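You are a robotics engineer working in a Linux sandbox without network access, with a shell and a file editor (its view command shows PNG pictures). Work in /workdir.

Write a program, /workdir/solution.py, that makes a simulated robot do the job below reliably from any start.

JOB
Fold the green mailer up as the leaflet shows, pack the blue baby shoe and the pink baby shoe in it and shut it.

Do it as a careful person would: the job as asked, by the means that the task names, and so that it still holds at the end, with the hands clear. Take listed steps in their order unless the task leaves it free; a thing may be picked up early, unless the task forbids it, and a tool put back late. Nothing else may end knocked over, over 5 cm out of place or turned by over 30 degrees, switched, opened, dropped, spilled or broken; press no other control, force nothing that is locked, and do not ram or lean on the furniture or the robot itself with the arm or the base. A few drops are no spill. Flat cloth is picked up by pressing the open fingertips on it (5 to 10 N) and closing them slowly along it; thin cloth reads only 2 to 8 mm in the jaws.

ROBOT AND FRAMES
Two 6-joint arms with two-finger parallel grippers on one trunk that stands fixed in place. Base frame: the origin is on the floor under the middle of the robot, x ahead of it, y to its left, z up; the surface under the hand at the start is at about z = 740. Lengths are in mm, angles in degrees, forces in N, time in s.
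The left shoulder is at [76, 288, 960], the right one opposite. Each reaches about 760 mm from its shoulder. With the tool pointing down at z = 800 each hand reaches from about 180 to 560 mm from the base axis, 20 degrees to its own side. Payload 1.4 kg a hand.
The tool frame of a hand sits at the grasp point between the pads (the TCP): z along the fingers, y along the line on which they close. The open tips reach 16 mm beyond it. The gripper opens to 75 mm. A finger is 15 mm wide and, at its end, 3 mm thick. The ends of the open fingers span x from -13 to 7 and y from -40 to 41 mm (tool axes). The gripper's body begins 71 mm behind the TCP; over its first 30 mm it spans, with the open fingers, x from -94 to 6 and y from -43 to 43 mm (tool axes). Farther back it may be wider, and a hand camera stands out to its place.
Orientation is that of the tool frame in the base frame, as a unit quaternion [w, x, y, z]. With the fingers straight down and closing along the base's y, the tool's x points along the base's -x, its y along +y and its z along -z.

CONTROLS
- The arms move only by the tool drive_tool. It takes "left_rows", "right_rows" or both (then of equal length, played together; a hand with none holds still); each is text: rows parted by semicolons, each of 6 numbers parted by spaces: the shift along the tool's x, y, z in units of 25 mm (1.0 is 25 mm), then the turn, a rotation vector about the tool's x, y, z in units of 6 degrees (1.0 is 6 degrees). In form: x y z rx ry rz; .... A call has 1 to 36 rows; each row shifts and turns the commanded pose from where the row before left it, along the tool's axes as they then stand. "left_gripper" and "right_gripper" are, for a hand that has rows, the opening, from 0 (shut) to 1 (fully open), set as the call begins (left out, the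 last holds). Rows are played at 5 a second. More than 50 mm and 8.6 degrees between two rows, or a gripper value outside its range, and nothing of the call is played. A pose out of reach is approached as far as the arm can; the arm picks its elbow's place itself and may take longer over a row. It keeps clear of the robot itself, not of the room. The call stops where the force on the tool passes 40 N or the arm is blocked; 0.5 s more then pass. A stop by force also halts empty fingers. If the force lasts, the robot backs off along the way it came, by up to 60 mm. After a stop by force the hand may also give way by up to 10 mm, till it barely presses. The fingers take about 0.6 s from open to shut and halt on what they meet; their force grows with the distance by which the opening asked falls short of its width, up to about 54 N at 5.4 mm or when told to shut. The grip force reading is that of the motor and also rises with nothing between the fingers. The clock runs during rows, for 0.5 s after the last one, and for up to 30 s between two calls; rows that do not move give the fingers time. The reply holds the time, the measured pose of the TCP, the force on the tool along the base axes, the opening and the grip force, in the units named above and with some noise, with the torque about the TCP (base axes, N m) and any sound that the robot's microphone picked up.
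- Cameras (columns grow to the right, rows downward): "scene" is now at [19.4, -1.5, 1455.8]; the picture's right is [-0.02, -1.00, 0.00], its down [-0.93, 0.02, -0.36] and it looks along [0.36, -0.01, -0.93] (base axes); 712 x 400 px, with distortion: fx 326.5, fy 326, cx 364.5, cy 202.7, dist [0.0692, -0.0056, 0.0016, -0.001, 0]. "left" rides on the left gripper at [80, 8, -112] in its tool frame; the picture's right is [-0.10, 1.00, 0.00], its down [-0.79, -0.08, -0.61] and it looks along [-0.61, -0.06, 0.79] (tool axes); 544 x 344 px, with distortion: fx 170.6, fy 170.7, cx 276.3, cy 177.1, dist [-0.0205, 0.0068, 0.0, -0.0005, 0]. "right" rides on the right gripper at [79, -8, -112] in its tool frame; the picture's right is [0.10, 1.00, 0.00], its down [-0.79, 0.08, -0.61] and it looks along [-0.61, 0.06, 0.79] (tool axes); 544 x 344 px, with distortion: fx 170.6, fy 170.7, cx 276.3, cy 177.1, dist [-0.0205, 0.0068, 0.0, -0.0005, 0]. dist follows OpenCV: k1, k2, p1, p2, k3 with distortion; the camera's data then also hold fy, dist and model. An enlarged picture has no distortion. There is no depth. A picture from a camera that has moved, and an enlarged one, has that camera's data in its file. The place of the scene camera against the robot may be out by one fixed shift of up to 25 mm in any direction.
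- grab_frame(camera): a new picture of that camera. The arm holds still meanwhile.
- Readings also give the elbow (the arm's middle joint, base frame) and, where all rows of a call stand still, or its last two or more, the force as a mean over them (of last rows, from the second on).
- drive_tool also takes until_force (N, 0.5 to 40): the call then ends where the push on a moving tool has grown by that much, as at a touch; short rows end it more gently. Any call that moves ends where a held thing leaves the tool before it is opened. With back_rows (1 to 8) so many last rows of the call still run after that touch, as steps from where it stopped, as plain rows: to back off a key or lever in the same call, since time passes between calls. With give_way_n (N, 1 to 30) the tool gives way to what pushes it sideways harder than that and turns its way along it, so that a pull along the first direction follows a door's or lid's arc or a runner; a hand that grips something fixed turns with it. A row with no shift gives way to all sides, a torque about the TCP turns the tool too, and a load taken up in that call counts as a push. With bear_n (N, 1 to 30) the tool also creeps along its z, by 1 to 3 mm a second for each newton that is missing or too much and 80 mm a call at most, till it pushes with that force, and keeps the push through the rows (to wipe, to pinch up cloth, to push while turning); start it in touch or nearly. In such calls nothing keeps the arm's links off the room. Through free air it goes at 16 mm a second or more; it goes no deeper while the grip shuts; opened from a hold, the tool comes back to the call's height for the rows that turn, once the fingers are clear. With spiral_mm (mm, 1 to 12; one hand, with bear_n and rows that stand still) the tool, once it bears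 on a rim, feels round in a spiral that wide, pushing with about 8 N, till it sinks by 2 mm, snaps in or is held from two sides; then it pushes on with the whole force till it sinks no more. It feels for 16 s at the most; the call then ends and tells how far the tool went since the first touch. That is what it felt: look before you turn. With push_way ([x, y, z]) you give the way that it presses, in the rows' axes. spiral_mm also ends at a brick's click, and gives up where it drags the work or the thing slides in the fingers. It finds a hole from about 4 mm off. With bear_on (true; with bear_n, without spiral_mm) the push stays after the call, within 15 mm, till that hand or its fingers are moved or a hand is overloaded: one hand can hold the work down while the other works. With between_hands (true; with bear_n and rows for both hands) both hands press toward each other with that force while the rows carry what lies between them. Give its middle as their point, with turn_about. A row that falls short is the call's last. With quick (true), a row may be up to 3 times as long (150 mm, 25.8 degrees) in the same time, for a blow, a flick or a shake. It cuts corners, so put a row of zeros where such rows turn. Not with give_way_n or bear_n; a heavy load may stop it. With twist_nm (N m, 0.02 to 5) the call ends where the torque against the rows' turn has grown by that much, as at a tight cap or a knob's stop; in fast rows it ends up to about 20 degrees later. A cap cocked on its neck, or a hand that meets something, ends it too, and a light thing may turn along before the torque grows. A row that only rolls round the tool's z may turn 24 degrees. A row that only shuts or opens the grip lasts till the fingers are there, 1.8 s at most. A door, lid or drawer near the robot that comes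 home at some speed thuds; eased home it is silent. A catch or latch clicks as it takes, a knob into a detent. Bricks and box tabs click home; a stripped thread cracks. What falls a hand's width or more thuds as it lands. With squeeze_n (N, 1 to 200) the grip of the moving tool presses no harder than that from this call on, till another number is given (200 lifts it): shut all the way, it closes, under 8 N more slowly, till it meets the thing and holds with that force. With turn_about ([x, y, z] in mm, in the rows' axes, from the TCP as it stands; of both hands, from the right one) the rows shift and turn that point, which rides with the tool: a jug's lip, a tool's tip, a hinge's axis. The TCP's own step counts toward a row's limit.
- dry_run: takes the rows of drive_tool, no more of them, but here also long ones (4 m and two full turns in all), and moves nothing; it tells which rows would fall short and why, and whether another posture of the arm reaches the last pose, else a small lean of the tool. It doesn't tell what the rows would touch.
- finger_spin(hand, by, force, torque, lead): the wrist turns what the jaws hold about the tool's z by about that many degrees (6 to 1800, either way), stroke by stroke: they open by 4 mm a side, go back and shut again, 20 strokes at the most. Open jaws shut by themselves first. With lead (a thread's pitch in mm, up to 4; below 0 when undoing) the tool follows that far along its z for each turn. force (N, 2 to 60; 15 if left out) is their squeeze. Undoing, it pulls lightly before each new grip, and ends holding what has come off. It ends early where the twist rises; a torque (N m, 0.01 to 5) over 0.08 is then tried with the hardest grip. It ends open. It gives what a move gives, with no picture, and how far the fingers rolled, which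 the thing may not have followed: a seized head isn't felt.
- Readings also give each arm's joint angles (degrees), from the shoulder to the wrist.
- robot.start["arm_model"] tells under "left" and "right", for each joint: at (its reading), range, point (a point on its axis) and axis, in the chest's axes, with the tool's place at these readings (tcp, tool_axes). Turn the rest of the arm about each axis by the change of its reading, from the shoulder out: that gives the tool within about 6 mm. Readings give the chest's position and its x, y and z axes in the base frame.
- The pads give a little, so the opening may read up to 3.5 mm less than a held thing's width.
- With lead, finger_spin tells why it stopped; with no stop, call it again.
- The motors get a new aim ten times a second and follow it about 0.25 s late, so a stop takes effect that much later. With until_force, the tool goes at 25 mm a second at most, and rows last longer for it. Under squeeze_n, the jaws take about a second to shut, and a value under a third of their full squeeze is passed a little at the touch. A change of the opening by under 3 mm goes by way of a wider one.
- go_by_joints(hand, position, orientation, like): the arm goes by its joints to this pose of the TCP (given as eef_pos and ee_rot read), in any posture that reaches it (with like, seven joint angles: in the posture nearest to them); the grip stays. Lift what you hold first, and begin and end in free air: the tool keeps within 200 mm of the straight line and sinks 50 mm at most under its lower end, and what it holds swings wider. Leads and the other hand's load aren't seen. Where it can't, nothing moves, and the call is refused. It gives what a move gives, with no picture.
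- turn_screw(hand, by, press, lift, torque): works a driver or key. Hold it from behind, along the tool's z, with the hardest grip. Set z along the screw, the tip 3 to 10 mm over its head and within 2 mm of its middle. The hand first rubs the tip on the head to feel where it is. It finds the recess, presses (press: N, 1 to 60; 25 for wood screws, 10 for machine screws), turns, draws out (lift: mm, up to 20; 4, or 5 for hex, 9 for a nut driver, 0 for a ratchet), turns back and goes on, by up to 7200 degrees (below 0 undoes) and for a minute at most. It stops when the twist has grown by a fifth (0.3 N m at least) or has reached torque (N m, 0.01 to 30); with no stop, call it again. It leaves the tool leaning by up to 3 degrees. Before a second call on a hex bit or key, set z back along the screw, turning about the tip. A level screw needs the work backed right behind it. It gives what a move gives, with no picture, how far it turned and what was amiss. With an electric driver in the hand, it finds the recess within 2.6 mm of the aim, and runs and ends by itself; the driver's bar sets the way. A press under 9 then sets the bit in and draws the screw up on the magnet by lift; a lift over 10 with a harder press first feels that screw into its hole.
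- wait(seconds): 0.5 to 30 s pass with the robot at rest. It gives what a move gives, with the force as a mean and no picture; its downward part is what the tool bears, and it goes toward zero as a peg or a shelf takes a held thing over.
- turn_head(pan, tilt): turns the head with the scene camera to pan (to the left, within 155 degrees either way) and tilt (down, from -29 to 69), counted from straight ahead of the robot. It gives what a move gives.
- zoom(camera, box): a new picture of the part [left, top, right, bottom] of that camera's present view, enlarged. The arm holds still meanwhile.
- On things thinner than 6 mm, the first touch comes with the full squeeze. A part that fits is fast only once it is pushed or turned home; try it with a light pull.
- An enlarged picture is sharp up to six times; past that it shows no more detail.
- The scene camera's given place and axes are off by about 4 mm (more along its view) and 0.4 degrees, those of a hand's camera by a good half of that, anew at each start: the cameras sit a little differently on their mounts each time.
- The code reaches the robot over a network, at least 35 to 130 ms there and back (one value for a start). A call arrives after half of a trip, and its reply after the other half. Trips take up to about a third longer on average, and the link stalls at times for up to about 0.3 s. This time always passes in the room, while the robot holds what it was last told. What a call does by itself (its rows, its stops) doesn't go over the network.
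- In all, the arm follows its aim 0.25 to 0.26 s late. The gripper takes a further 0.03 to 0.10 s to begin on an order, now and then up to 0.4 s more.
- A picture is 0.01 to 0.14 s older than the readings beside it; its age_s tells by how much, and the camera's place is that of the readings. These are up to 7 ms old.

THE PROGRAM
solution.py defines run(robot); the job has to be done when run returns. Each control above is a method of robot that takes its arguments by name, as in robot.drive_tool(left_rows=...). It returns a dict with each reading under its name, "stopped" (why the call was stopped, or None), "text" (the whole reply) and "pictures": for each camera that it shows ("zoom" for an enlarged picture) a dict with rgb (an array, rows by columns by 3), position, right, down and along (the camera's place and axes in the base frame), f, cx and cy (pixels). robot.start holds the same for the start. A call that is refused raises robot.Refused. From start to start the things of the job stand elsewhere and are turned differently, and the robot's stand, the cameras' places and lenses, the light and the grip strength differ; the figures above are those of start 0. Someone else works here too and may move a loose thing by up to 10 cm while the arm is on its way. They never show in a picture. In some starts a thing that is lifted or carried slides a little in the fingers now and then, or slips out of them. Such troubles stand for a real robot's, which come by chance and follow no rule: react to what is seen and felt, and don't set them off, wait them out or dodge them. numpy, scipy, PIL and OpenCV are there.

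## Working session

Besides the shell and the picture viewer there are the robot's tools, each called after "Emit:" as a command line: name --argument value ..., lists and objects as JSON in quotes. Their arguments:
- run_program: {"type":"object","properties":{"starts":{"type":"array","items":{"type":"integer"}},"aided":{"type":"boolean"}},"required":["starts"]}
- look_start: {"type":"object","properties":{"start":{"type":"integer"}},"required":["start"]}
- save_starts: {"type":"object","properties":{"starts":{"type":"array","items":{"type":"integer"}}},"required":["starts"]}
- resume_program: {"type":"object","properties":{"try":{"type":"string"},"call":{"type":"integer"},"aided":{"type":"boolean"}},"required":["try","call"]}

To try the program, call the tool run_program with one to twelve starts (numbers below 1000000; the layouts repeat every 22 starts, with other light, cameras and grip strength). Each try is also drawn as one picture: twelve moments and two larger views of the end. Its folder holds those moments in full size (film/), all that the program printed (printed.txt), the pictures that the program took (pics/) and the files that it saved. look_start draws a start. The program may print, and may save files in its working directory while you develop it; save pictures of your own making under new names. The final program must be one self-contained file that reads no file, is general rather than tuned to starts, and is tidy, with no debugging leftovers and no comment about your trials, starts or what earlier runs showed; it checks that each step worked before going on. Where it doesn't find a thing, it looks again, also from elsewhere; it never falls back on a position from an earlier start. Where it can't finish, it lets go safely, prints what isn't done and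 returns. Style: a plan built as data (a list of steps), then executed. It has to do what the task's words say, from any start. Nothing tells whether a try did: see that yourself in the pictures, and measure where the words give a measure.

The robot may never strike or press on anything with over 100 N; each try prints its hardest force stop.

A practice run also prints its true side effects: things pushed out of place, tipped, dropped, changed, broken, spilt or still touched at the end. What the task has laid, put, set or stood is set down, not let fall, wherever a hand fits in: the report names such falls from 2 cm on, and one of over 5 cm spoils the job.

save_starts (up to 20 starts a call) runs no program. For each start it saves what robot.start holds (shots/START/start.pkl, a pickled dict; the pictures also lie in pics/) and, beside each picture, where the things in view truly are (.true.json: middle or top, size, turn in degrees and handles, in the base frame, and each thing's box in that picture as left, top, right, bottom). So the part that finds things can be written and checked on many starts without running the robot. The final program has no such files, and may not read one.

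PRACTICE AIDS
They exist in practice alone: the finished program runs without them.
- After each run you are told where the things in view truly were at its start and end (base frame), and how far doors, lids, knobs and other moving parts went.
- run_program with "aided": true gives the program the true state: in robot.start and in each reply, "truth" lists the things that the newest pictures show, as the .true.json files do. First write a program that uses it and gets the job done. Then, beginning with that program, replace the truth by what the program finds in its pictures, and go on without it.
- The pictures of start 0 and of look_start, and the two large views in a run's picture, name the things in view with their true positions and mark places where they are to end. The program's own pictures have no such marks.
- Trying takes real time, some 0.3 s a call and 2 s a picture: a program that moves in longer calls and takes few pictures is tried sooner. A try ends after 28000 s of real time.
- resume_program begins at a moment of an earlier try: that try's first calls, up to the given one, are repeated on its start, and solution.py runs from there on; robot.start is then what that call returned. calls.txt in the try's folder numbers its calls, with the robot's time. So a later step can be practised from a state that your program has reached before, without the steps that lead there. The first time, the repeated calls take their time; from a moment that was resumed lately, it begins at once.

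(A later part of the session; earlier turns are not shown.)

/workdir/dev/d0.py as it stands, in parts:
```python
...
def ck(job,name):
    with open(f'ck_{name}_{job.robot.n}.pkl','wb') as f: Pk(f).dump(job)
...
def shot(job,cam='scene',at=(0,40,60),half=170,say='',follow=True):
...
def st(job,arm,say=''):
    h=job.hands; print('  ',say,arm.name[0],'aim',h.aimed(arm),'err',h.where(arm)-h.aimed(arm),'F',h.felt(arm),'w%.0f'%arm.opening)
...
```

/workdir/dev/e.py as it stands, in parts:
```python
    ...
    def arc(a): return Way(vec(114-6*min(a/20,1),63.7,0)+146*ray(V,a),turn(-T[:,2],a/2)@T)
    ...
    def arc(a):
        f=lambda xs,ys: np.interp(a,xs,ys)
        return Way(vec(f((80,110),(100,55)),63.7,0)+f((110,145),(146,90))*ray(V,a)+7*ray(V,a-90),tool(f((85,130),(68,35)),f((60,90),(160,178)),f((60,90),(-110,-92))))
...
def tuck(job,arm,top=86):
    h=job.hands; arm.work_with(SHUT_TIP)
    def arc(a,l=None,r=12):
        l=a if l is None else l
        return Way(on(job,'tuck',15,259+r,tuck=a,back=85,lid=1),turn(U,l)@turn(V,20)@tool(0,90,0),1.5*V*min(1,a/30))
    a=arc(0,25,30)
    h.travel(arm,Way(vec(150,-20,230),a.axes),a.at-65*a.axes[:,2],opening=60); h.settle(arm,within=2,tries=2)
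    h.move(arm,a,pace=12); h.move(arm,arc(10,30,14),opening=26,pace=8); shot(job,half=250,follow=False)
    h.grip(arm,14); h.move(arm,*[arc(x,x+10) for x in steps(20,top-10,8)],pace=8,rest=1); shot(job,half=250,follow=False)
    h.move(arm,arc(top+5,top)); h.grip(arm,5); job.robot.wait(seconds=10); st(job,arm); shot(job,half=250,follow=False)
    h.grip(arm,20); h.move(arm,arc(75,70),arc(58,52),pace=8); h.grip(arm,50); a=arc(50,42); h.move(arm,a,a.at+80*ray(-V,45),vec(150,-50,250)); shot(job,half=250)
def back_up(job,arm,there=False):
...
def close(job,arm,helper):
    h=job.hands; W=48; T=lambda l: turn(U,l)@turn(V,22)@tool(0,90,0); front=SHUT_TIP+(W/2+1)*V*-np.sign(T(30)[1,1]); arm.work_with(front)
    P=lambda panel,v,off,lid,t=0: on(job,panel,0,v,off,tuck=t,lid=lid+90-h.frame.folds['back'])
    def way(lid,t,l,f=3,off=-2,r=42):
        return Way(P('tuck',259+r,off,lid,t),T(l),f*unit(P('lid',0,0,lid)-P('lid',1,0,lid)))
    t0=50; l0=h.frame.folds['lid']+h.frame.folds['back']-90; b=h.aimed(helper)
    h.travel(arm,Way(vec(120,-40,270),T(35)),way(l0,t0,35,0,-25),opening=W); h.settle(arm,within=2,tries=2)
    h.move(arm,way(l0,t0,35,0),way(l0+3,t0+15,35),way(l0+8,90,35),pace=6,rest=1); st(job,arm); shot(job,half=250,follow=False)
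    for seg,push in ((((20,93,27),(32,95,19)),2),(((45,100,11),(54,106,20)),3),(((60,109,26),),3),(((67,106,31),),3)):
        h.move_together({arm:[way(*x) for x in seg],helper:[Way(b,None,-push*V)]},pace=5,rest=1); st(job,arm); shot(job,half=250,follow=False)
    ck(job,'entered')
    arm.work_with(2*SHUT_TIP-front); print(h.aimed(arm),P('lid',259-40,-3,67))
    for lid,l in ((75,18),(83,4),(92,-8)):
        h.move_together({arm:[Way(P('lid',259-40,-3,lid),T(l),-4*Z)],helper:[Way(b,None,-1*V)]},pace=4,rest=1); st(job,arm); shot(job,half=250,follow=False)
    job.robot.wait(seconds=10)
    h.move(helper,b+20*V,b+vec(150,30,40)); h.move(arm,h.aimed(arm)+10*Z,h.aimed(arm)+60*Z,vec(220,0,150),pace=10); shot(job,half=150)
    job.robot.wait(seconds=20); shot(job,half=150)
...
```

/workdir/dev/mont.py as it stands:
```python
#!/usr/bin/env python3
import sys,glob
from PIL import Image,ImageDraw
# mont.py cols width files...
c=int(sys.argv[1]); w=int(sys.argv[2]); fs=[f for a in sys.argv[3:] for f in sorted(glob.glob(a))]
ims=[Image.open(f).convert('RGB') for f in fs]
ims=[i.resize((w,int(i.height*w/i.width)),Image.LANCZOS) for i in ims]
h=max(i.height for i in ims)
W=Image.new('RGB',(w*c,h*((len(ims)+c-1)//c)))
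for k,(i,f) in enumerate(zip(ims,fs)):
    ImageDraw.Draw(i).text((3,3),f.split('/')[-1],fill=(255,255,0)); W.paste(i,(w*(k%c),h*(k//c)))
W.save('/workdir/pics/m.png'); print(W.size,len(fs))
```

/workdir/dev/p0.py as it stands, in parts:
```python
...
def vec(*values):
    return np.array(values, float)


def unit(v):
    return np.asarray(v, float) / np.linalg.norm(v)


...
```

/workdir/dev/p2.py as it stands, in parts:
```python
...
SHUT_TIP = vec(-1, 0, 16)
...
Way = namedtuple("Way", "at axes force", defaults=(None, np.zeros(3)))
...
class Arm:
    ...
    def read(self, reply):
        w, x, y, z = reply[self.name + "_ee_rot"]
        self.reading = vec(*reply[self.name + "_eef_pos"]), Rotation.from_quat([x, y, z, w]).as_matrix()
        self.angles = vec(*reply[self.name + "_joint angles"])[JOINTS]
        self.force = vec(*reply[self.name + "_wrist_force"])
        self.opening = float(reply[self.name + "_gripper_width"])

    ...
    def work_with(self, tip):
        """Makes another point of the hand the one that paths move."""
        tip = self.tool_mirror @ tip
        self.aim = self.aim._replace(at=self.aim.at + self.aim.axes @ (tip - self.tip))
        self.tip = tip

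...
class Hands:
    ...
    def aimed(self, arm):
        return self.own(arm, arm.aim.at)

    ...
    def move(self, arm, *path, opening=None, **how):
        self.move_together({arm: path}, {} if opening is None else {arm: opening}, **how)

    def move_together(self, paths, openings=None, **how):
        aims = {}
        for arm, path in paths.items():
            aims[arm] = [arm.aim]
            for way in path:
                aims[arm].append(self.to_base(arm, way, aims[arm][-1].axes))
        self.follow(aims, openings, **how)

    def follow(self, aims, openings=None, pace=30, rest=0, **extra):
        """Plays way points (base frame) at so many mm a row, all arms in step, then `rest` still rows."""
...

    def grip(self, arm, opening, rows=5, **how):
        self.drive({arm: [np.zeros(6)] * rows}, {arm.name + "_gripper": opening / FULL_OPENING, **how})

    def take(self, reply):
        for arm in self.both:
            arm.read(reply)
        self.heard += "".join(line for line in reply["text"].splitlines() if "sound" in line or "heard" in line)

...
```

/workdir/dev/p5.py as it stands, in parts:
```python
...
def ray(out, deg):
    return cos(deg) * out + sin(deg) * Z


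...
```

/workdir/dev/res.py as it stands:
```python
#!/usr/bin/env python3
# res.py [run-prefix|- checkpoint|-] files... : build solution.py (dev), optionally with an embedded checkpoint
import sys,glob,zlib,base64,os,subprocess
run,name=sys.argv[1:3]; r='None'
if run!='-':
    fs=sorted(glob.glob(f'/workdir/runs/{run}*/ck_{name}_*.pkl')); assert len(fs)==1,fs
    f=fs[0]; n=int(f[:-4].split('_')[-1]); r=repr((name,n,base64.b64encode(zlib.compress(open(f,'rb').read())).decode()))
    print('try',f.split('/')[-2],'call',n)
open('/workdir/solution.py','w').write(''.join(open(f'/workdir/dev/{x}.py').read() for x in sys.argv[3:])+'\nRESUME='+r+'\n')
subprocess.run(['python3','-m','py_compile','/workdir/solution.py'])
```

Emit:
resume_program --try "053_start12" --call 362 --aided true

```text
start 12: the program ran to its end; ended at 778 s after 59 calls; force stops 0; side effects: none; picture: runs/058_start12/film.png
truly, at the start (base frame, mm): green mailer middle [386.0, -37.0, 741.0], turned -80.0 degrees; blue baby shoe middle [400.0, 349.0, 768.0], turned -22.0 degrees; green mailer inside top [390.0, -37.0, 743.0], turned -80.0 degrees; pink baby shoe middle [468.0, -381.0, 768.0], turned -26.0 degrees; green mailer right front ear middle [309.0, -167.0, 741.0], turned to -0.0 degrees (shut 90.0, open 0.0); green mailer left wall top middle [356.0, 125.0, 741.0], turned to 0.0 degrees (shut 90.0, open 0.0); green mailer left inner wall middle [349.0, 163.0, 741.0], turned to 0.0 degrees (shut 90.0, open 0.0); green mailer left outer wall middle [363.0, 86.0, 741.0], turned to -0.0 degrees (shut 90.0, open 0.0); green mailer left front ear middle [268.0, 57.0, 741.0], turned to -0.0 degrees (shut 90.0, open 0.0); green mailer front wall middle [288.0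, -55.0, 741.0], turned to 0.0 degrees (shut 90.0, open 0.0); green mailer right outer wall middle [409.0, -160.0, 741.0], turned to 0.0 degrees (shut 90.0, open 0.0); green mailer right wall top middle [416.0, -199.0, 741.0], turned to 0.0 degrees (shut 90.0, open 0.0); green mailer right inner wall middle [423.0, -238.0, 741.0], turned to 0.0 degrees (shut 90.0, open 0.0); green mailer left back ear middle [463.0, 93.0, 741.0], turned to 0.0 degrees (shut 90.0, open 0.0); green mailer right back ear middle [504.0, -131.0, 741.0], turned to 0.0 degrees (shut 90.0, open 0.0); green mailer back wall middle [485.0, -19.0, 741.0], turned to -0.0 degrees (shut 90.0, open 0.0)
truly, at the end (base frame, mm): green mailer middle [412.0, 6.0, 741.0], turned -84.0 degrees; blue baby shoe middle [400.0, 349.0, 768.0], turned -22.0 degrees; pink baby shoe middle [468.0, -381.0, 768.0], turned -26.0 degrees; green mailer left wall top middle [403.0, 90.0, 815.0], turned to 76.8 degrees (shut 90.0, open 0.0); green mailer left outer wall middle [403.0, 94.0, 778.0], turned to 89.8 degrees (shut 90.0, open 0.0); green mailer left inner wall middle [404.0, 87.0, 780.0], turned to 102.5 degrees (shut 90.0, open 0.0); green mailer left lid wing middle [400.0, 81.0, 825.0], turned to 91.7 degrees (shut 90.0, open 0.0); green mailer left front ear middle [369.0, 87.0, 776.0], turned to 89.6 degrees (shut 90.0, open 0.0); green mailer back wall middle [475.0, 12.0, 778.0], turned to 90.8 degrees (shut 90.0, open 0.0); green mailer right wall top middle [421.0, -79.0, 815.0], turned to 75.1 degrees (shut 90.0, open 0.0); green mailer right lid wing middle [416.0, -71.0, 825.0], turned to 89.9 degrees (shut 90.0, open 0.0); green mailer lid middle [423.0, 7.0, 848.0], turned to 56.4 degrees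 (shut 90.0, open 0.0); green mailer right outer wall middle [422.0, -82.0, 778.0], turned to 89.8 degrees (shut 90.0, open 0.0); green mailer right inner wall middle [421.0, -75.0, 780.0], turned to 104.2 degrees (shut 90.0, open 0.0); green mailer front wall middle [349.0, -1.0, 778.0], turned to 91.0 degrees (shut 90.0, open 0.0); green mailer tuck flap middle [339.0, -2.0, 873.0], turned to 48.6 degrees (shut 90.0, open 0.0)
truly, parts that move: green mailer right front ear turns from 90 (shut) to 0 (open) degrees: -0 at the start, -0 to -0 on the way, -0 at the end; green mailer left wall top turns from 90 (shut) to 0 (open) degrees: 0 at the start, 0 to 78.7 on the way, 76.8 at the end; green mailer left inner wall turns from 90 (shut) to 0 (open) degrees: 0 at the start, 0 to 102.5 on the way, 102.5 at the end; green mailer left outer wall turns from 90 (shut) to 0 (open) degrees: -0 at the start, -0 to 89.8 on the way, 89.8 at the end; green mailer left front ear turns from 90 (shut) to 0 (open) degrees: -0 at the start, -0 to 89.6 on the way, 89.6 at the end; green mailer front wall turns from 90 (shut) to 0 (open) degrees: 0 at the start, 0 to 91.1 on the way, 91 at the end; green mailer right outer wall turns from 90 (shut) to 0 (open) degrees: 0 at the start, 0 to 89.8 on the way, 89.8 at the end; green mailer right wall top turns from 90 (shut) to 0 (open) degrees: 0 at the start, 0 to 75.7 on the way, 75.1 at the end
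 [363]  413,16,-89  Ltop=79 Rwin=90 
 [367]  413,16,-89  Ltop=78 
   back l aim [-12.   74.5  24.3] err [ 2.1 -2.5 -6.9] F [ 0.7  3.9 -2.4] w0
 [372]  412,16,-89   
 [378]  412,16,-88  lid=7 tuc=6 
 [381]  414,14,-86 tilt1 tuc=78 
    r aim [ 15.   66.6 196.7] err [2.7 4.9 2.7] F [ 0.6 -0.2  3. ] w5
 [385]  414,14,-86  Linn=102 lid=6 Rinn=104 tuc=83 
 [390]  414,5,-82  lid=2 
 [392]  414,5,-82   
   back l aim [-12.   74.5  24.3] err [ 1.2 -1.8 -3.9] F [-1.2  3.7 -1.7] w0
 [397]  412,5,-82   
    r aim [ -0.   20.7 194.9] err [ 0.5 -1.4 -3.9] F [-0.6  2.4  3.3] w48
 [401]  412,5,-82  lid=14 tuc=96 
    r aim [  0.  -28.4 153.8] err [ 2.5  1.7 -0.9] F [ 1.9 -4.   2.8] w48
 [403]  412,5,-82  bac=88 lid=35 tuc=105 
    r aim [  0.  -49.9 107.1] err [ 2.7 -6.4 -3.6] F [-0.7  0.6  1.8] w48
 [405]  414,6,-82  lid=63 tuc=96 
    r aim [ -0.  -50.8  94.2] err [  2.9 -10.   -4.7] F [-0.5 -1.3  2.4] w48
 [407]  415,6,-82  lid=71 tuc=90 
    r aim [  0.  -54.6  80.2] err [ 2.3 -9.1 -4.7] F [-0.6 -2.2  3.2] w48
 [409]  416,7,-82  fro=91 lid=78 Rtop=75 tuc=84 
[  0.  -11.7 105.9] [  0.   -9.6 108.8]
    r aim [ -0.  -13.8  98. ] err [-0.4 -4.4 -4.4] F [ 0.2 -1.5  1.4] w48
 [411]  418,8,-84  lid=81 tuc=69 
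    r aim [ -0.  -16.4  86.7] err [-0.2  0.1 -3. ] F [ 0.3 -1.9  1.9] w48
 [413]  417,7,-84  bac=89 lid=86 tuc=60 
    r aim [  0.  -18.2  73.7] err [-1.3  0.5  3.9] F [ 1.6 -2.8 14.8] w48
 [415]  416,6,-84  lid=89 tuc=34 
 [419]  412,6,-84  bac=91 Ltop=77 lid=56 
 [421]  412,6,-84
```

```bash
cd /workdir; dev/mont.py 4 480 $(ls runs/058_start12/pics/*.png | tail -n 16)
```

```text
(1920, 1072) 16
```

View /workdir/pics/m.png

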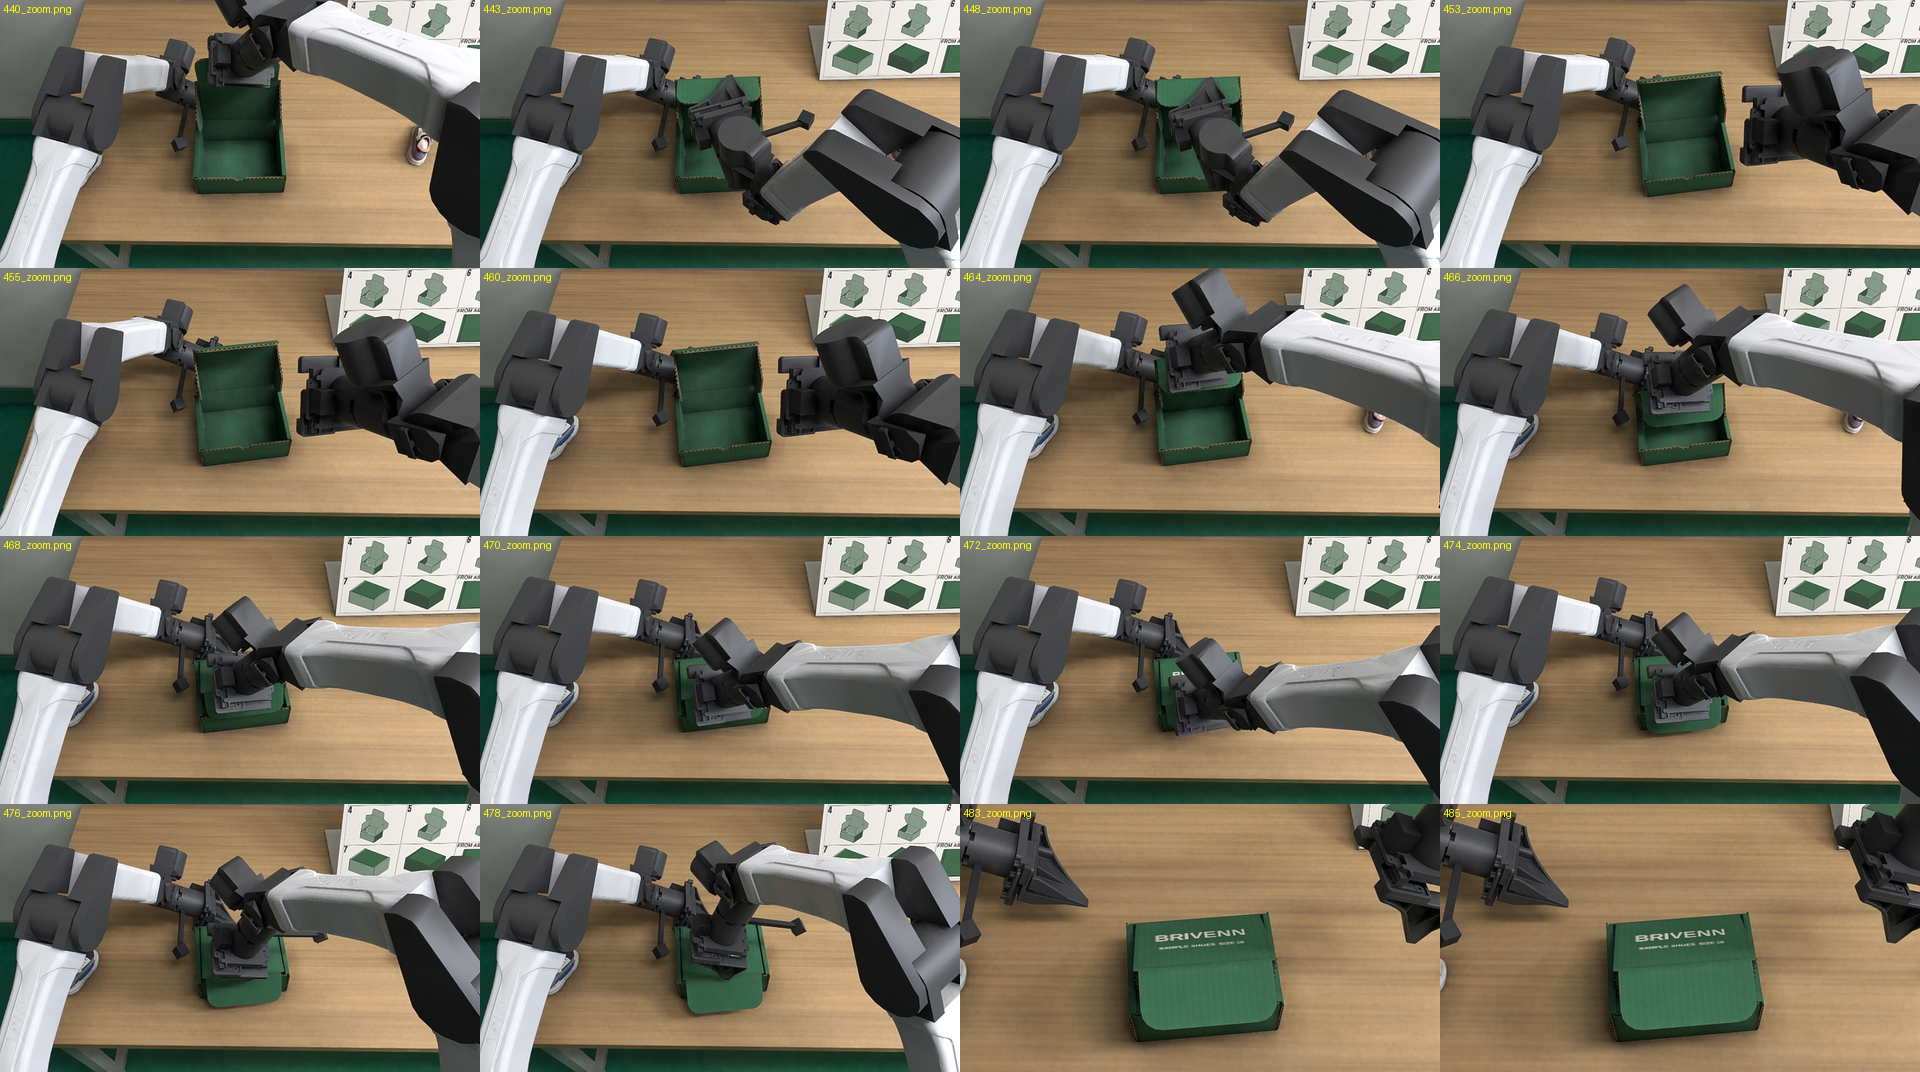

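```bash
cd /workdir/dev; python3 - <<'E'
s=open('e.py').read()
old=s[s.index("    for seg,push in (("):]
new='''    h.move_together({arm:[way(*x) for x in ((20,93,27),(32,95,19),(45,100,9))],helper:[Way(b,None,-2*V)]},pace=5,rest=1); st(job,arm); shot(job,half=250,follow=False)
    arm.work_with(SHUT_TIP)
    def corner(a,t,d=30,f=3):
        l=a+t/2-90
        return Way(P('lid',259,0,a)+d*ray(V,l-90),T(l),f*unit(P('lid',0,0,a)-P('lid',1,0,a)))
    print(h.aimed(arm),corner(45,100).at)
    h.move(arm,corner(45,104),pace=5,rest=1); st(job,arm); shot(job,half=250,follow=False); ck(job,'fork')
    h.grip(arm,38,4); st(job,arm); shot(job,half=250,follow=False)
    for seg in (((53,116),),((60,116),),((66,112),)):
        h.move_together({arm:[corner(*x) for x in seg],helper:[Way(b,None,-3*V)]},pace=5,rest=1); st(job,arm); shot(job,half=250,follow=False)
    ck(job,'entered')
    h.grip(arm,60,4); st(job,arm); shot(job,half=250,follow=False)
    arm.work_with(SHUT_TIP+31*V*np.sign(T(30)[1,1])); print(h.aimed(arm),P('lid',259-42,-3,67))
    for lid,l in ((72,14),(82,-2),(93,-12)):
        h.move_together({arm:[Way(P('lid',259-42,-3,lid),T(l),-4*Z)],helper:[Way(b,None,-1*V)]},pace=4,rest=1); st(job,arm); shot(job,half=250,follow=False)
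    job.robot.wait(seconds=10); ck(job,'shut')
    h.move(helper,b+20*V,b+vec(150,30,40)); h.move(arm,h.aimed(arm)+10*Z,h.aimed(arm)+60*Z,vec(220,0,150),pace=10); shot(job,half=150)
    job.robot.wait(seconds=20); shot(job,half=150)
def experiment(job,at):
    h=job.hands; L,R=h.both
    shot(job,half=250)
    close(job,R,L)
'''
s=s.replace(old,new)
s=s.replace("h.grip(arm,20); h.move(arm,arc(75,70),arc(58,52),pace=8); h.grip(arm,50); a=arc(50,42); h.move(arm,a,a.at+80*ray(-V,45),vec(150,-50,250))","h.grip(arm,75); a=arc(60,65,25); h.move(arm,a._replace(force=0*Z),a.at+70*ray(-V,35),vec(150,-50,250))")
open('e.py','w').write(s)
E
./res.py 058 backed p0 p1 p2 p3 p5 d0 e
```

```text
try 058_start12 call 397
```

Emit:
resume_program --try "058_start12" --call 397 --aided true

```text
start 12: the program ran to its end; ended at 730 s after 11 calls; force stops 0; side effects: shoe mailer lid is still touched; shoe mailer flap is still touched; picture: runs/059_start12/film.png
truly, at the start (base frame, mm): green mailer middle [386.0, -37.0, 741.0], turned -80.0 degrees; blue baby shoe middle [400.0, 349.0, 768.0], turned -22.0 degrees; green mailer inside top [390.0, -37.0, 743.0], turned -80.0 degrees; pink baby shoe middle [468.0, -381.0, 768.0], turned -26.0 degrees; green mailer right front ear middle [309.0, -167.0, 741.0], turned to -0.0 degrees (shut 90.0, open 0.0); green mailer left wall top middle [356.0, 125.0, 741.0], turned to 0.0 degrees (shut 90.0, open 0.0); green mailer left inner wall middle [349.0, 163.0, 741.0], turned to 0.0 degrees (shut 90.0, open 0.0); green mailer left outer wall middle [363.0, 86.0, 741.0], turned to -0.0 degrees (shut 90.0, open 0.0); green mailer left front ear middle [268.0, 57.0, 741.0], turned to -0.0 degrees (shut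 90.0, open 0.0); green mailer front wall middle [288.0, -55.0, 741.0], turned to 0.0 degrees (shut 90.0, open 0.0); green mailer right outer wall middle [409.0, -160.0, 741.0], turned to 0.0 degrees (shut 90.0, open 0.0); green mailer right wall top middle [416.0, -199.0, 741.0], turned to 0.0 degrees (shut 90.0, open 0.0); green mailer right inner wall middle [423.0, -238.0, 741.0], turned to 0.0 degrees (shut 90.0, open 0.0); green mailer left back ear middle [463.0, 93.0, 741.0], turned to 0.0 degrees (shut 90.0, open 0.0); green mailer right back ear middle [504.0, -131.0, 741.0], turned to 0.0 degrees (shut 90.0, open 0.0); green mailer back wall middle [485.0, -19.0, 741.0], turned to -0.0 degrees (shut 90.0, open 0.0)
truly, at the end (base frame, mm): green mailer middle [414.0, 7.0, 741.0], turned -82.0 degrees; blue baby shoe middle [400.0, 349.0, 768.0], turned -22.0 degrees; green mailer inside top [418.0, 7.0, 743.0], turned -82.0 degrees; pink baby shoe middle [468.0, -381.0, 768.0], turned -26.0 degrees; green mailer back wall middle [478.0, 15.0, 778.0], turned to 89.3 degrees (shut 90.0, open 0.0); green mailer tuck flap middle [385.0, 3.0, 873.0], turned to 122.0 degrees (shut 90.0, open 0.0); green mailer lid middle [436.0, 9.0, 860.0], turned to 43.9 degrees (shut 90.0, open 0.0); green mailer right lid wing middle [426.0, -70.0, 841.0], turned to 89.9 degrees (shut 90.0, open 0.0); green mailer left lid wing middle [405.0, 82.0, 841.0], turned to 91.7 degrees (shut 90.0, open 0.0); green mailer right wall top middle [425.0, -78.0, 815.0], turned to 75.5 degrees (shut 90.0, open 0.0); green mailer left inner wall middle [403.0, 87.0, 780.0], turned to 101.9 degrees (shut 90.0, open 0.0); green mailer right inner wall middle [424.0, -74.0, 780.0], turned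 to 103.8 degrees (shut 90.0, open 0.0); green mailer left outer wall middle [402.0, 94.0, 778.0], turned to 89.7 degrees (shut 90.0, open 0.0); green mailer right outer wall middle [425.0, -81.0, 778.0], turned to 89.8 degrees (shut 90.0, open 0.0); green mailer left wall top middle [402.0, 91.0, 815.0], turned to 77.4 degrees (shut 90.0, open 0.0); green mailer front wall middle [350.0, -2.0, 778.0], turned to 89.4 degrees (shut 90.0, open 0.0)
truly, parts that move: green mailer right front ear turns from 90 (shut) to 0 (open) degrees: -0 at the start, -0 to -0 on the way, -0 at the end; green mailer left wall top turns from 90 (shut) to 0 (open) degrees: 0 at the start, 0 to 78.7 on the way, 77.4 at the end; green mailer left inner wall turns from 90 (shut) to 0 (open) degrees: 0 at the start, 0 to 101.9 on the way, 101.9 at the end; green mailer left outer wall turns from 90 (shut) to 0 (open) degrees: -0 at the start, -0 to 89.8 on the way, 89.7 at the end; green mailer left front ear turns from 90 (shut) to 0 (open) degrees: -0 at the start, -0 to 89.6 on the way, 89.6 at the end; green mailer front wall turns from 90 (shut) to 0 (open) degrees: 0 at the start, 0 to 89.4 on the way, 89.4 at the end; green mailer right outer wall turns from 90 (shut) to 0 (open) degrees: 0 at the start, 0 to 89.8 on the way, 89.8 at the end; green mailer right wall top turns from 90 (shut) to 0 (open) degrees: 0 at the start, 0 to 75.7 on the way, 75.5 at the end
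 [398]  413,6,-82   
    r aim [ -0.   20.7 194.9] err [ 0.3 -1.7 -3. ] F [-1.7  3.3  3.4] w48
 [402]  413,6,-82  lid=13 tuc=96 
    r aim [  0.  -41.2 126.9] err [0.6 5.1 1.4] F [ 1.2 -4.8  3.6] w48
 [404]  413,6,-82  bac=88 lid=44 tuc=113 
[  0.  -16.5 130.8] [  0.  -17.8 130.6]
    r aim [  0.  -16.7 130.7] err [0.2 5.9 2.6] F [ 1.9 -3.8  4.7] w48
 [406]  413,6,-82   
FAILED the thing slipped out of the fingers ['close:880', 'grip:397']
    l aim [-13.1  75.4  24.3] err [ 1.2 -2.7 -4.1] F [0.1 0.5 1. ] w0
    r aim [ -0.6 -10.1 133.3] err [0. 0. 0.] F [-0.3 -0.9  0.5] w41
 [408]  414,7,-82  bac=89 tuc=122
```

```bash
cd /workdir/dev; python3 - <<'E'
s=open('p2.py').read()
old=s[s.index("    def grip(self"):s.index("    def take(self")]
new='''    def grip(self, arm, opening, rows=5, **how):
        self.follow({arm: [arm.aim] * 2}, {arm: opening}, rest=rows - 1, **how)

'''
s=s.replace(old,new)
open('p2.py','w').write(s)
s=open('e.py').read()
s=s.replace("h.grip(arm,38,4)","h.grip(arm,43,4)")
open('e.py','w').write(s)
E
./res.py 058 backed p0 p1 p2 p3 p5 d0 e
```

```text
try 058_start12 call 397
```

Emit:
resume_program --try "058_start12" --call 397 --aided true

```text
start 12: the program ran to its end; ended at 783 s after 32 calls; force stops 0; side effects: none; picture: runs/060_start12/film.png
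truly, at the start (base frame, mm): green mailer middle [386.0, -37.0, 741.0], turned -80.0 degrees; blue baby shoe middle [400.0, 349.0, 768.0], turned -22.0 degrees; green mailer inside top [390.0, -37.0, 743.0], turned -80.0 degrees; pink baby shoe middle [468.0, -381.0, 768.0], turned -26.0 degrees; green mailer right front ear middle [309.0, -167.0, 741.0], turned to -0.0 degrees (shut 90.0, open 0.0); green mailer left wall top middle [356.0, 125.0, 741.0], turned to 0.0 degrees (shut 90.0, open 0.0); green mailer left inner wall middle [349.0, 163.0, 741.0], turned to 0.0 degrees (shut 90.0, open 0.0); green mailer left outer wall middle [363.0, 86.0, 741.0], turned to -0.0 degrees (shut 90.0, open 0.0); green mailer left front ear middle [268.0, 57.0, 741.0], turned to -0.0 degrees (shut 90.0, open 0.0); green mailer front wall middle [288.0, -55.0, 741.0], turned to 0.0 degrees (shut 90.0, open 0.0); green mailer right outer wall middle [409.0, -160.0, 741.0], turned to 0.0 degrees (shut 90.0, open 0.0); green mailer right wall top middle [416.0, -199.0, 741.0], turned to 0.0 degrees (shut 90.0, open 0.0); green mailer right inner wall middle [423.0, -238.0, 741.0], turned to 0.0 degrees (shut 90.0, open 0.0); green mailer left back ear middle [463.0, 93.0, 741.0], turned to 0.0 degrees (shut 90.0, open 0.0); green mailer right back ear middle [504.0, -131.0, 741.0], turned to 0.0 degrees (shut 90.0, open 0.0); green mailer back wall middle [485.0, -19.0, 741.0], turned to -0.0 degrees (shut 90.0, open 0.0)
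truly, at the end (base frame, mm): blue baby shoe middle [400.0, 349.0, 768.0], turned -22.0 degrees; pink baby shoe middle [468.0, -381.0, 768.0], turned -26.0 degrees; green mailer left wall top middle [397.0, 85.0, 815.0], turned to 77.3 degrees (shut 90.0, open 0.0); green mailer left outer wall middle [396.0, 88.0, 778.0], turned to 89.7 degrees (shut 90.0, open 0.0); green mailer left lid wing middle [400.0, 76.0, 785.0], turned to 91.7 degrees (shut 90.0, open 0.0); green mailer left inner wall middle [397.0, 81.0, 780.0], turned to 102.0 degrees (shut 90.0, open 0.0); green mailer back wall middle [470.0, 7.0, 778.0], turned to 89.7 degrees (shut 90.0, open 0.0); green mailer left front ear middle [361.0, 81.0, 777.0], turned to 89.6 degrees (shut 90.0, open 0.0); green mailer right wall top middle [415.0, -84.0, 815.0], turned to 75.4 degrees (shut 90.0, open 0.0); green mailer right outer wall middle [416.0, -88.0, 778.0], turned to 89.8 degrees (shut 90.0, open 0.0); green mailer lid middle [408.0, 1.0, 812.0], turned to 92.4 degrees (shut 90.0, open 0.0); green mailer right inner wall middle [415.0, -81.0, 780.0], turned to 103.8 degrees (shut 90.0, open 0.0); green mailer right lid wing middle [417.0, -76.0, 785.0], turned to 89.9 degrees (shut 90.0, open 0.0); green mailer right back ear middle [450.0, -80.0, 777.0], turned to 89.6 degrees (shut 90.0, open 0.0); green mailer tuck flap middle [346.0, -6.0, 777.0], turned to 87.1 degrees (shut 90.0, open 0.0); green mailer front wall middle [342.0, -7.0, 778.0], turned to 89.4 degrees (shut 90.0, open 0.0)
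truly, parts that move: green mailer right front ear turns from 90 (shut) to 0 (open) degrees: -0 at the start, -0 to -0 on the way, -0 at the end; green mailer left wall top turns from 90 (shut) to 0 (open) degrees: 0 at the start, 0 to 77.4 on the way, 77.3 at the end; green mailer left inner wall turns from 90 (shut) to 0 (open) degrees: 0 at the start, 0 to 102 on the way, 102 at the end; green mailer left outer wall turns from 90 (shut) to 0 (open) degrees: -0 at the start, -0 to 89.7 on the way, 89.7 at the end; green mailer left front ear turns from 90 (shut) to 0 (open) degrees: -0 at the start, -0 to 89.6 on the way, 89.6 at the end; green mailer front wall turns from 90 (shut) to 0 (open) degrees: 0 at the start, 0 to 89.4 on the way, 89.4 at the end; green mailer right outer wall turns from 90 (shut) to 0 (open) degrees: 0 at the start, 0 to 89.8 on the way, 89.8 at the end; green mailer right wall top turns from 90 (shut) to 0 (open) degrees: 0 at the start, 0 to 75.6 on the way, 75.4 at the end
 [398]  413,6,-82   
    r aim [ -0.   20.7 194.9] err [ 0.7 -2.2 -3.9] F [-1.7  3.3  3.4] w48
 [402]  413,6,-82  lid=14 tuc=96 
    r aim [  0.  -41.2 126.9] err [1.2 5.9 1.2] F [ 1.2 -4.9  3.9] w48
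 [404]  413,6,-82  bac=88 lid=44 tuc=114 
[  0.  -16.5 130.8] [  0.  -18.  130.6]
    r aim [  0.  -17.  130.7] err [0.7 6.6 2.7] F [ 2.  -3.7  4.7] w48
 [406]  413,6,-82   
    r aim [  0.  -17.  130.7] err [-0.4  5.6  1.8] F [ 1.4 -2.6  3.2] w43
 [409]  413,6,-82  bac=89 tuc=120 
    r aim [ -0.  -22.4 119.6] err [ 3.8 -2.2 -2.3] F [-1.1  1.1  2. ] w43
 [411]  414,3,-82  lid=56 tuc=117 
    r aim [  0.  -28.2 108.6] err [ 3.6 -1.7 -2.1] F [-1.4  1.3  0.8] w43
 [413]  414,3,-82  lid=62 tuc=116 
    r aim [  0.  -32.3  98.2] err [ 3.8 -0.8 -0.1] F [-1.1 -0.5  1.6] w43
 [415]  414,3,-82  lid=68 tuc=116 
    r aim [  0.  -32.3  98.2] err [ 3.3 -0.8 -0.2] F [ 0.  -2.   1.6] w60
 [417]  414,3,-82  lid=63 tuc=107 
[  0.   -6.  114.6] [  0.   -9.2 108. ]
    r aim [ -0.  -11.9 101.5] err [-0.2  1.1  0.3] F [ 1.6 -0.3  1.3] w60
 [419]  408,2,-84  bac=90 lid=70 tuc=102 
    r aim [ -0.  -15.7  87.8] err [ 1.6  0.4 -2.5] F [ 0.3 -1.4  0.8] w60
 [421]  406,1,-84  lid=84 tuc=95 
    r aim [ -0.  -17.   72.4] err [1.6 0.4 1. ] F [ 1.6 -3.1  7.8] w60
 [423]  406,0,-84  lid=92 tuc=87 
 [427]  406,0,-84   
 [429]  406,0,-84
```

```bash
cd /workdir; dev/mont.py 4 480 $(ls runs/060_start12/pics/*.png | tail -n 12)
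```

```text
(1920, 804) 12
```

View /workdir/pics/m.png

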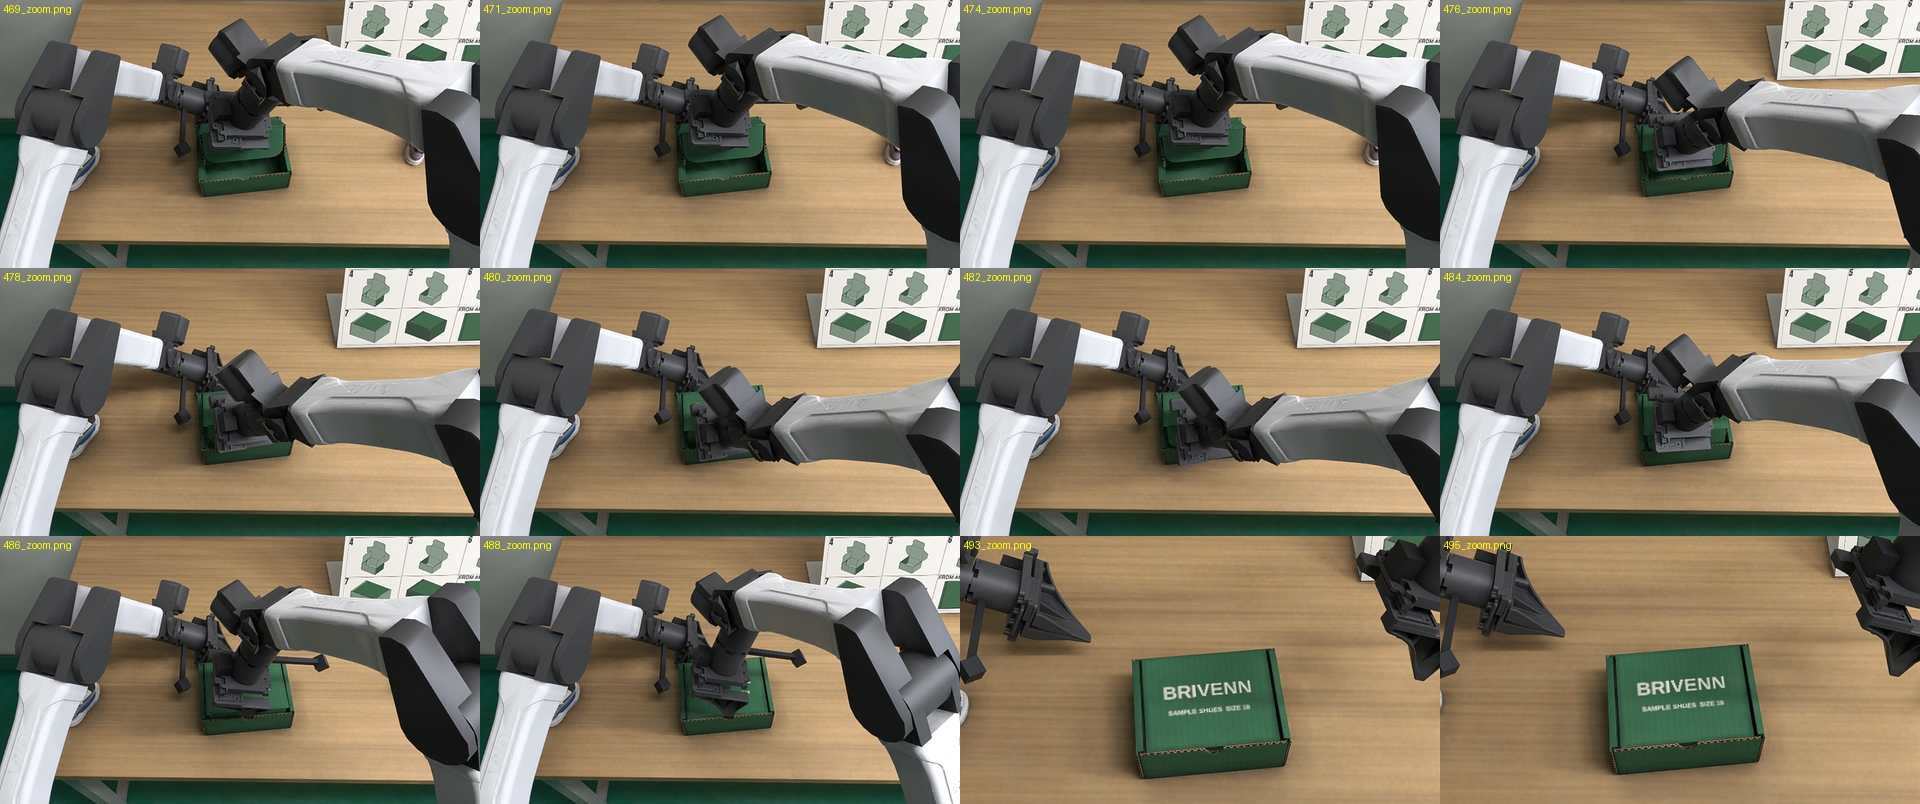

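```bash
cd /workdir; cat runs/046_start12/printed.txt | cut -c1-170; ls runs/046_start12/pics/*.png | wc -l; cat runs/046_start12/pics/$(ls runs/046_start12/pics | grep json | head -1); dev/mont.py 3 640 $(ls runs/046_start12/pics/*.png | awk 'NR%2==1' | head -9); cat dev/lib3.py | head -30; cat dev/t2.py dev/t3.py dev/t4.py
```

```text
 [168]  405,5,-90  bac=86 fro=89 LFear=-14 Linn=15 RBear=-8 RFear=-14 Rinn=14 Rtop=1 Rwin=-11 
 [171]  405,5,-90  fro=92 LBear=-8 LFear=114 
 [173]  405,5,-90  LFear=62 Lwin=11 
 [176]  405,5,-90  bac=86 fro=89 LBear=105 
 [178]  405,5,-90  LBear=56 
 [186]  405,5,-90  Ltop=1 
 [189]  405,5,-90  bac=83 RFear=105 
 [191]  405,5,-90  RFear=56 
 [194]  405,5,-90  bac=84 RBear=101 
 [196]  405,5,-90  RBear=54 
    r aim [50.  3. 45.] err [-0.7  2.2 -0.3] F [ 3.6 -1.8  1.5] w70
 [199]  405,5,-90  bac=75 fro=88 RBear=140 RFear=150 
 [204]  405,5,-90  RBear=83 RFear=89 
 [207]  405,5,-90 tilt1 lid=6 Rwin=7 
 [209]  405,5,-90  bac=87 fro=83 Rwin=1 
 [212]  405,5,-90  fro=91 lid=4 
 [214]  405,5,-90  fro=90 
 [221]  406,-6,-92  bac=83 
 [227]  406,-6,-92  bac=82 RBear=87 Rinn=28 Rout=80 Rtop=8 
 [230]  406,-6,-92  RBear=90 RFear=90 Rinn=42 Rout=90 Rtop=14 
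 [232]  406,-6,-92  Rinn=78 Rtop=13 
    r aim [ 70.  -34.9  52.1] err [-8.6  1.   1.5] F [ 1.4 -1.7  0.9] w75
 [235]  408,0,-93  lid=3 RBear=89 Rinn=105 Rout=88 Rtop=11 
    r aim [ 64.1 -35.   41.6] err [-4.4  0.8  2. ] F [-0.3 -0.5  3.3] w49
 [238]  408,0,-92  Rinn=121 Rout=90 Rtop=9 
FAILED a move was cut short (stopped in row 2 (right hand): the held thing left the tool; the commanded pose is now the measured one) ['roll:762', 'move:322', 'move_toget
    l aim [223.7 -36.9 122.9] err [-1.6  0.2 -3. ] F [-0.1 -0.8  0.5] w0
    r aim [ 64.5 -33.6  30.6] err [0. 0. 0.] F [-1.2  0.1 -0.5] w32
 [241]  408,4,-91  Lwin=14 RBear=90 Rinn=128 Rout=90 Rtop=25 
24
{"position": [33.2, 0.1, 1466.7], "right": [0.0008, -1.0, 0.0], "down": [-0.8667, -0.0007, -0.4989], "along": [0.4989, 0.0003, -0.8667], "f": 565.4, "cx": 359.0, "cy": 217.1, "age_s": 0.132}(1920, 1071) 9
from scipy.spatial.transform import Slerp
DQ={'left':A(0.87,1.4,-1.6,1.7,3.12,-0.85),'right':A(0.37,-0.6,1.45,-1.82,0.72,2.95)}
KP=A(200,200,200,28,13,8)
TIP=A(-1,0,16); Z=A(0,0,1)
def sd(a): return np.sin(np.radians(a))
def cd(a): return np.cos(np.radians(a))
class Rig(Bot):
    """poses are true poses of the shut fingertip, in the mailer frame"""
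    def __init__(s,robot,o,yaw,state=None):
        Bot.__init__(s,robot)
        s.model=pickle.loads(MODEL) if 'arm_model' not in robot.start else robot.start
        s.ch={h:Chain(s.model,h) for h in s.cmd}
        s.q={h:np.array(s.last[h+'_joint angles'])[J] for h in s.cmd}
        s.o=A(o[0],o[1],740); s.R=rot(Z,yaw); s.F={h:np.zeros(3) for h in s.cmd}; s.bias={h:np.zeros(3) for h in s.cmd}
        s.tip={h:TIP for h in s.cmd}; s.aim={h:s.true(h) for h in s.cmd}
    def use(s,h,tip):
        p,R=s.aim[h]; tip=A(*tip); s.aim[h]=(p+R@(tip-s.tip[h]),R); s.tip[h]=tip
    def true(s,h):
        p,R=s.pose(h); q=np.array(s.last[h+'_joint angles'])[J]
        a,B,_,_=s.ch[h].fk(q); c,D,_,_=s.ch[h].fk(q+DQ[h])
        p=p+c-a; R=D
        return s.R.T@(p+R@s.tip[h]-s.o), s.R.T@R
    def read(s,h,p,R,F):
        R=s.R@R; p=s.o+s.R@(p+s.bias[h])-R@s.tip[h]
        q,m=s.ch[h].ik(p,R,s.q[h]); s.q[h]=q; s.minm=min(s.minm,m)
        _,_,P,W=s.ch[h].fk(q); tau=np.cross(W,p+R@s.tip[h]-P)@(s.R@F)/1000
        return s.ch[h].fk(q-DQ[h]+np.degrees(tau/KP))[:2]
    def move(s,left=None,right=None,mm=20,deg=5,dn=3,rest=0,say=True,**kw):
        paths={h:pa for h,pa in (('left',left),('right',right)) if pa is not None}
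        out={h:[] for h in paths}; s.minm=999
import json,time,pickle
for f in ('p0','p1','p2','p3'): exec(open(f'/workdir/dev/{f}.py').read())
np.set_printoptions(precision=1, suppress=True, linewidth=200)
def load(f):
    c=json.load(open(f[:-4]+'.json')); c['rgb']=cv2.imread(f)[:,:,::-1].copy(); return Picture(c)
def save(im,f='/workdir/pics/m.png'): cv2.imwrite(f,np.ascontiguousarray(im[:,:,::-1]))
exec(open('/workdir/dev/t2.py').read())
for n in range(20):
    c=load(f'/workdir/shots/{n}/pics/000_scene.png'); T={t['name']:t for t in json.load(open(f'/workdir/shots/{n}/pics/000_scene.true.json'))['things']}['green mailer']
    t=time.time(); m,s=TopView(c).find_blank(); R,sh,k=fit_outline(c,m,(0,1,2,5),(15,8,5))
    o=R@m.origin+sh
    print(n,'%.2f'%s,vec(m.x,m.y,m.yaw)-vec(*T['centre'][:2],T['yaw']),o-vec(*T['centre'][:2],740),'%.1f'%wrap(m.yaw+np.degrees(rotvec(R)[2])-T['yaw']),k,'%.1fs'%(time.time()-t))
exec(open('/workdir/dev/t2.py').read())
ims=[]
for n in range(20):
    c=load(f'/workdir/shots/{n}/pics/000_scene.png'); T={t['name']:t for t in json.load(open(f'/workdir/shots/{n}/pics/000_scene.true.json'))['things']}['green mailer']
    m,s=TopView(c).find_blank(); R,sh,k=fit_outline(c,m,(0,1,2,5),(15,8,5)); o=R@m.origin+sh
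    c.eye=c.eye+vec(*T['centre'][:2],740)-o
    t=TopView(c); lab,k=ndimage.label(ndimage.binary_opening(t.table,iterations=2)); sz=np.bincount(lab.ravel()); big=(sz>600); big[0]=False; top=big[lab]
    first=np.where(top.any(0),top.argmax(0),999); ok=(np.abs(t.YS)<450)&(first<999)
    print(n,'front',t.XS[0]+4*np.percentile(first[ok],[5,15,30]),'left',t.YS[np.where(top[:120].any(0))[0].max()])
    im=c.sample(c.rgb,c.project(t.points)); im[top]=im[top]*0.7+[0,0,70]; ims.append(im[::-1,::-1].astype(np.uint8))
save(np.vstack([np.hstack(ims[i:i+4]) for i in range(0,20,4)]))
```

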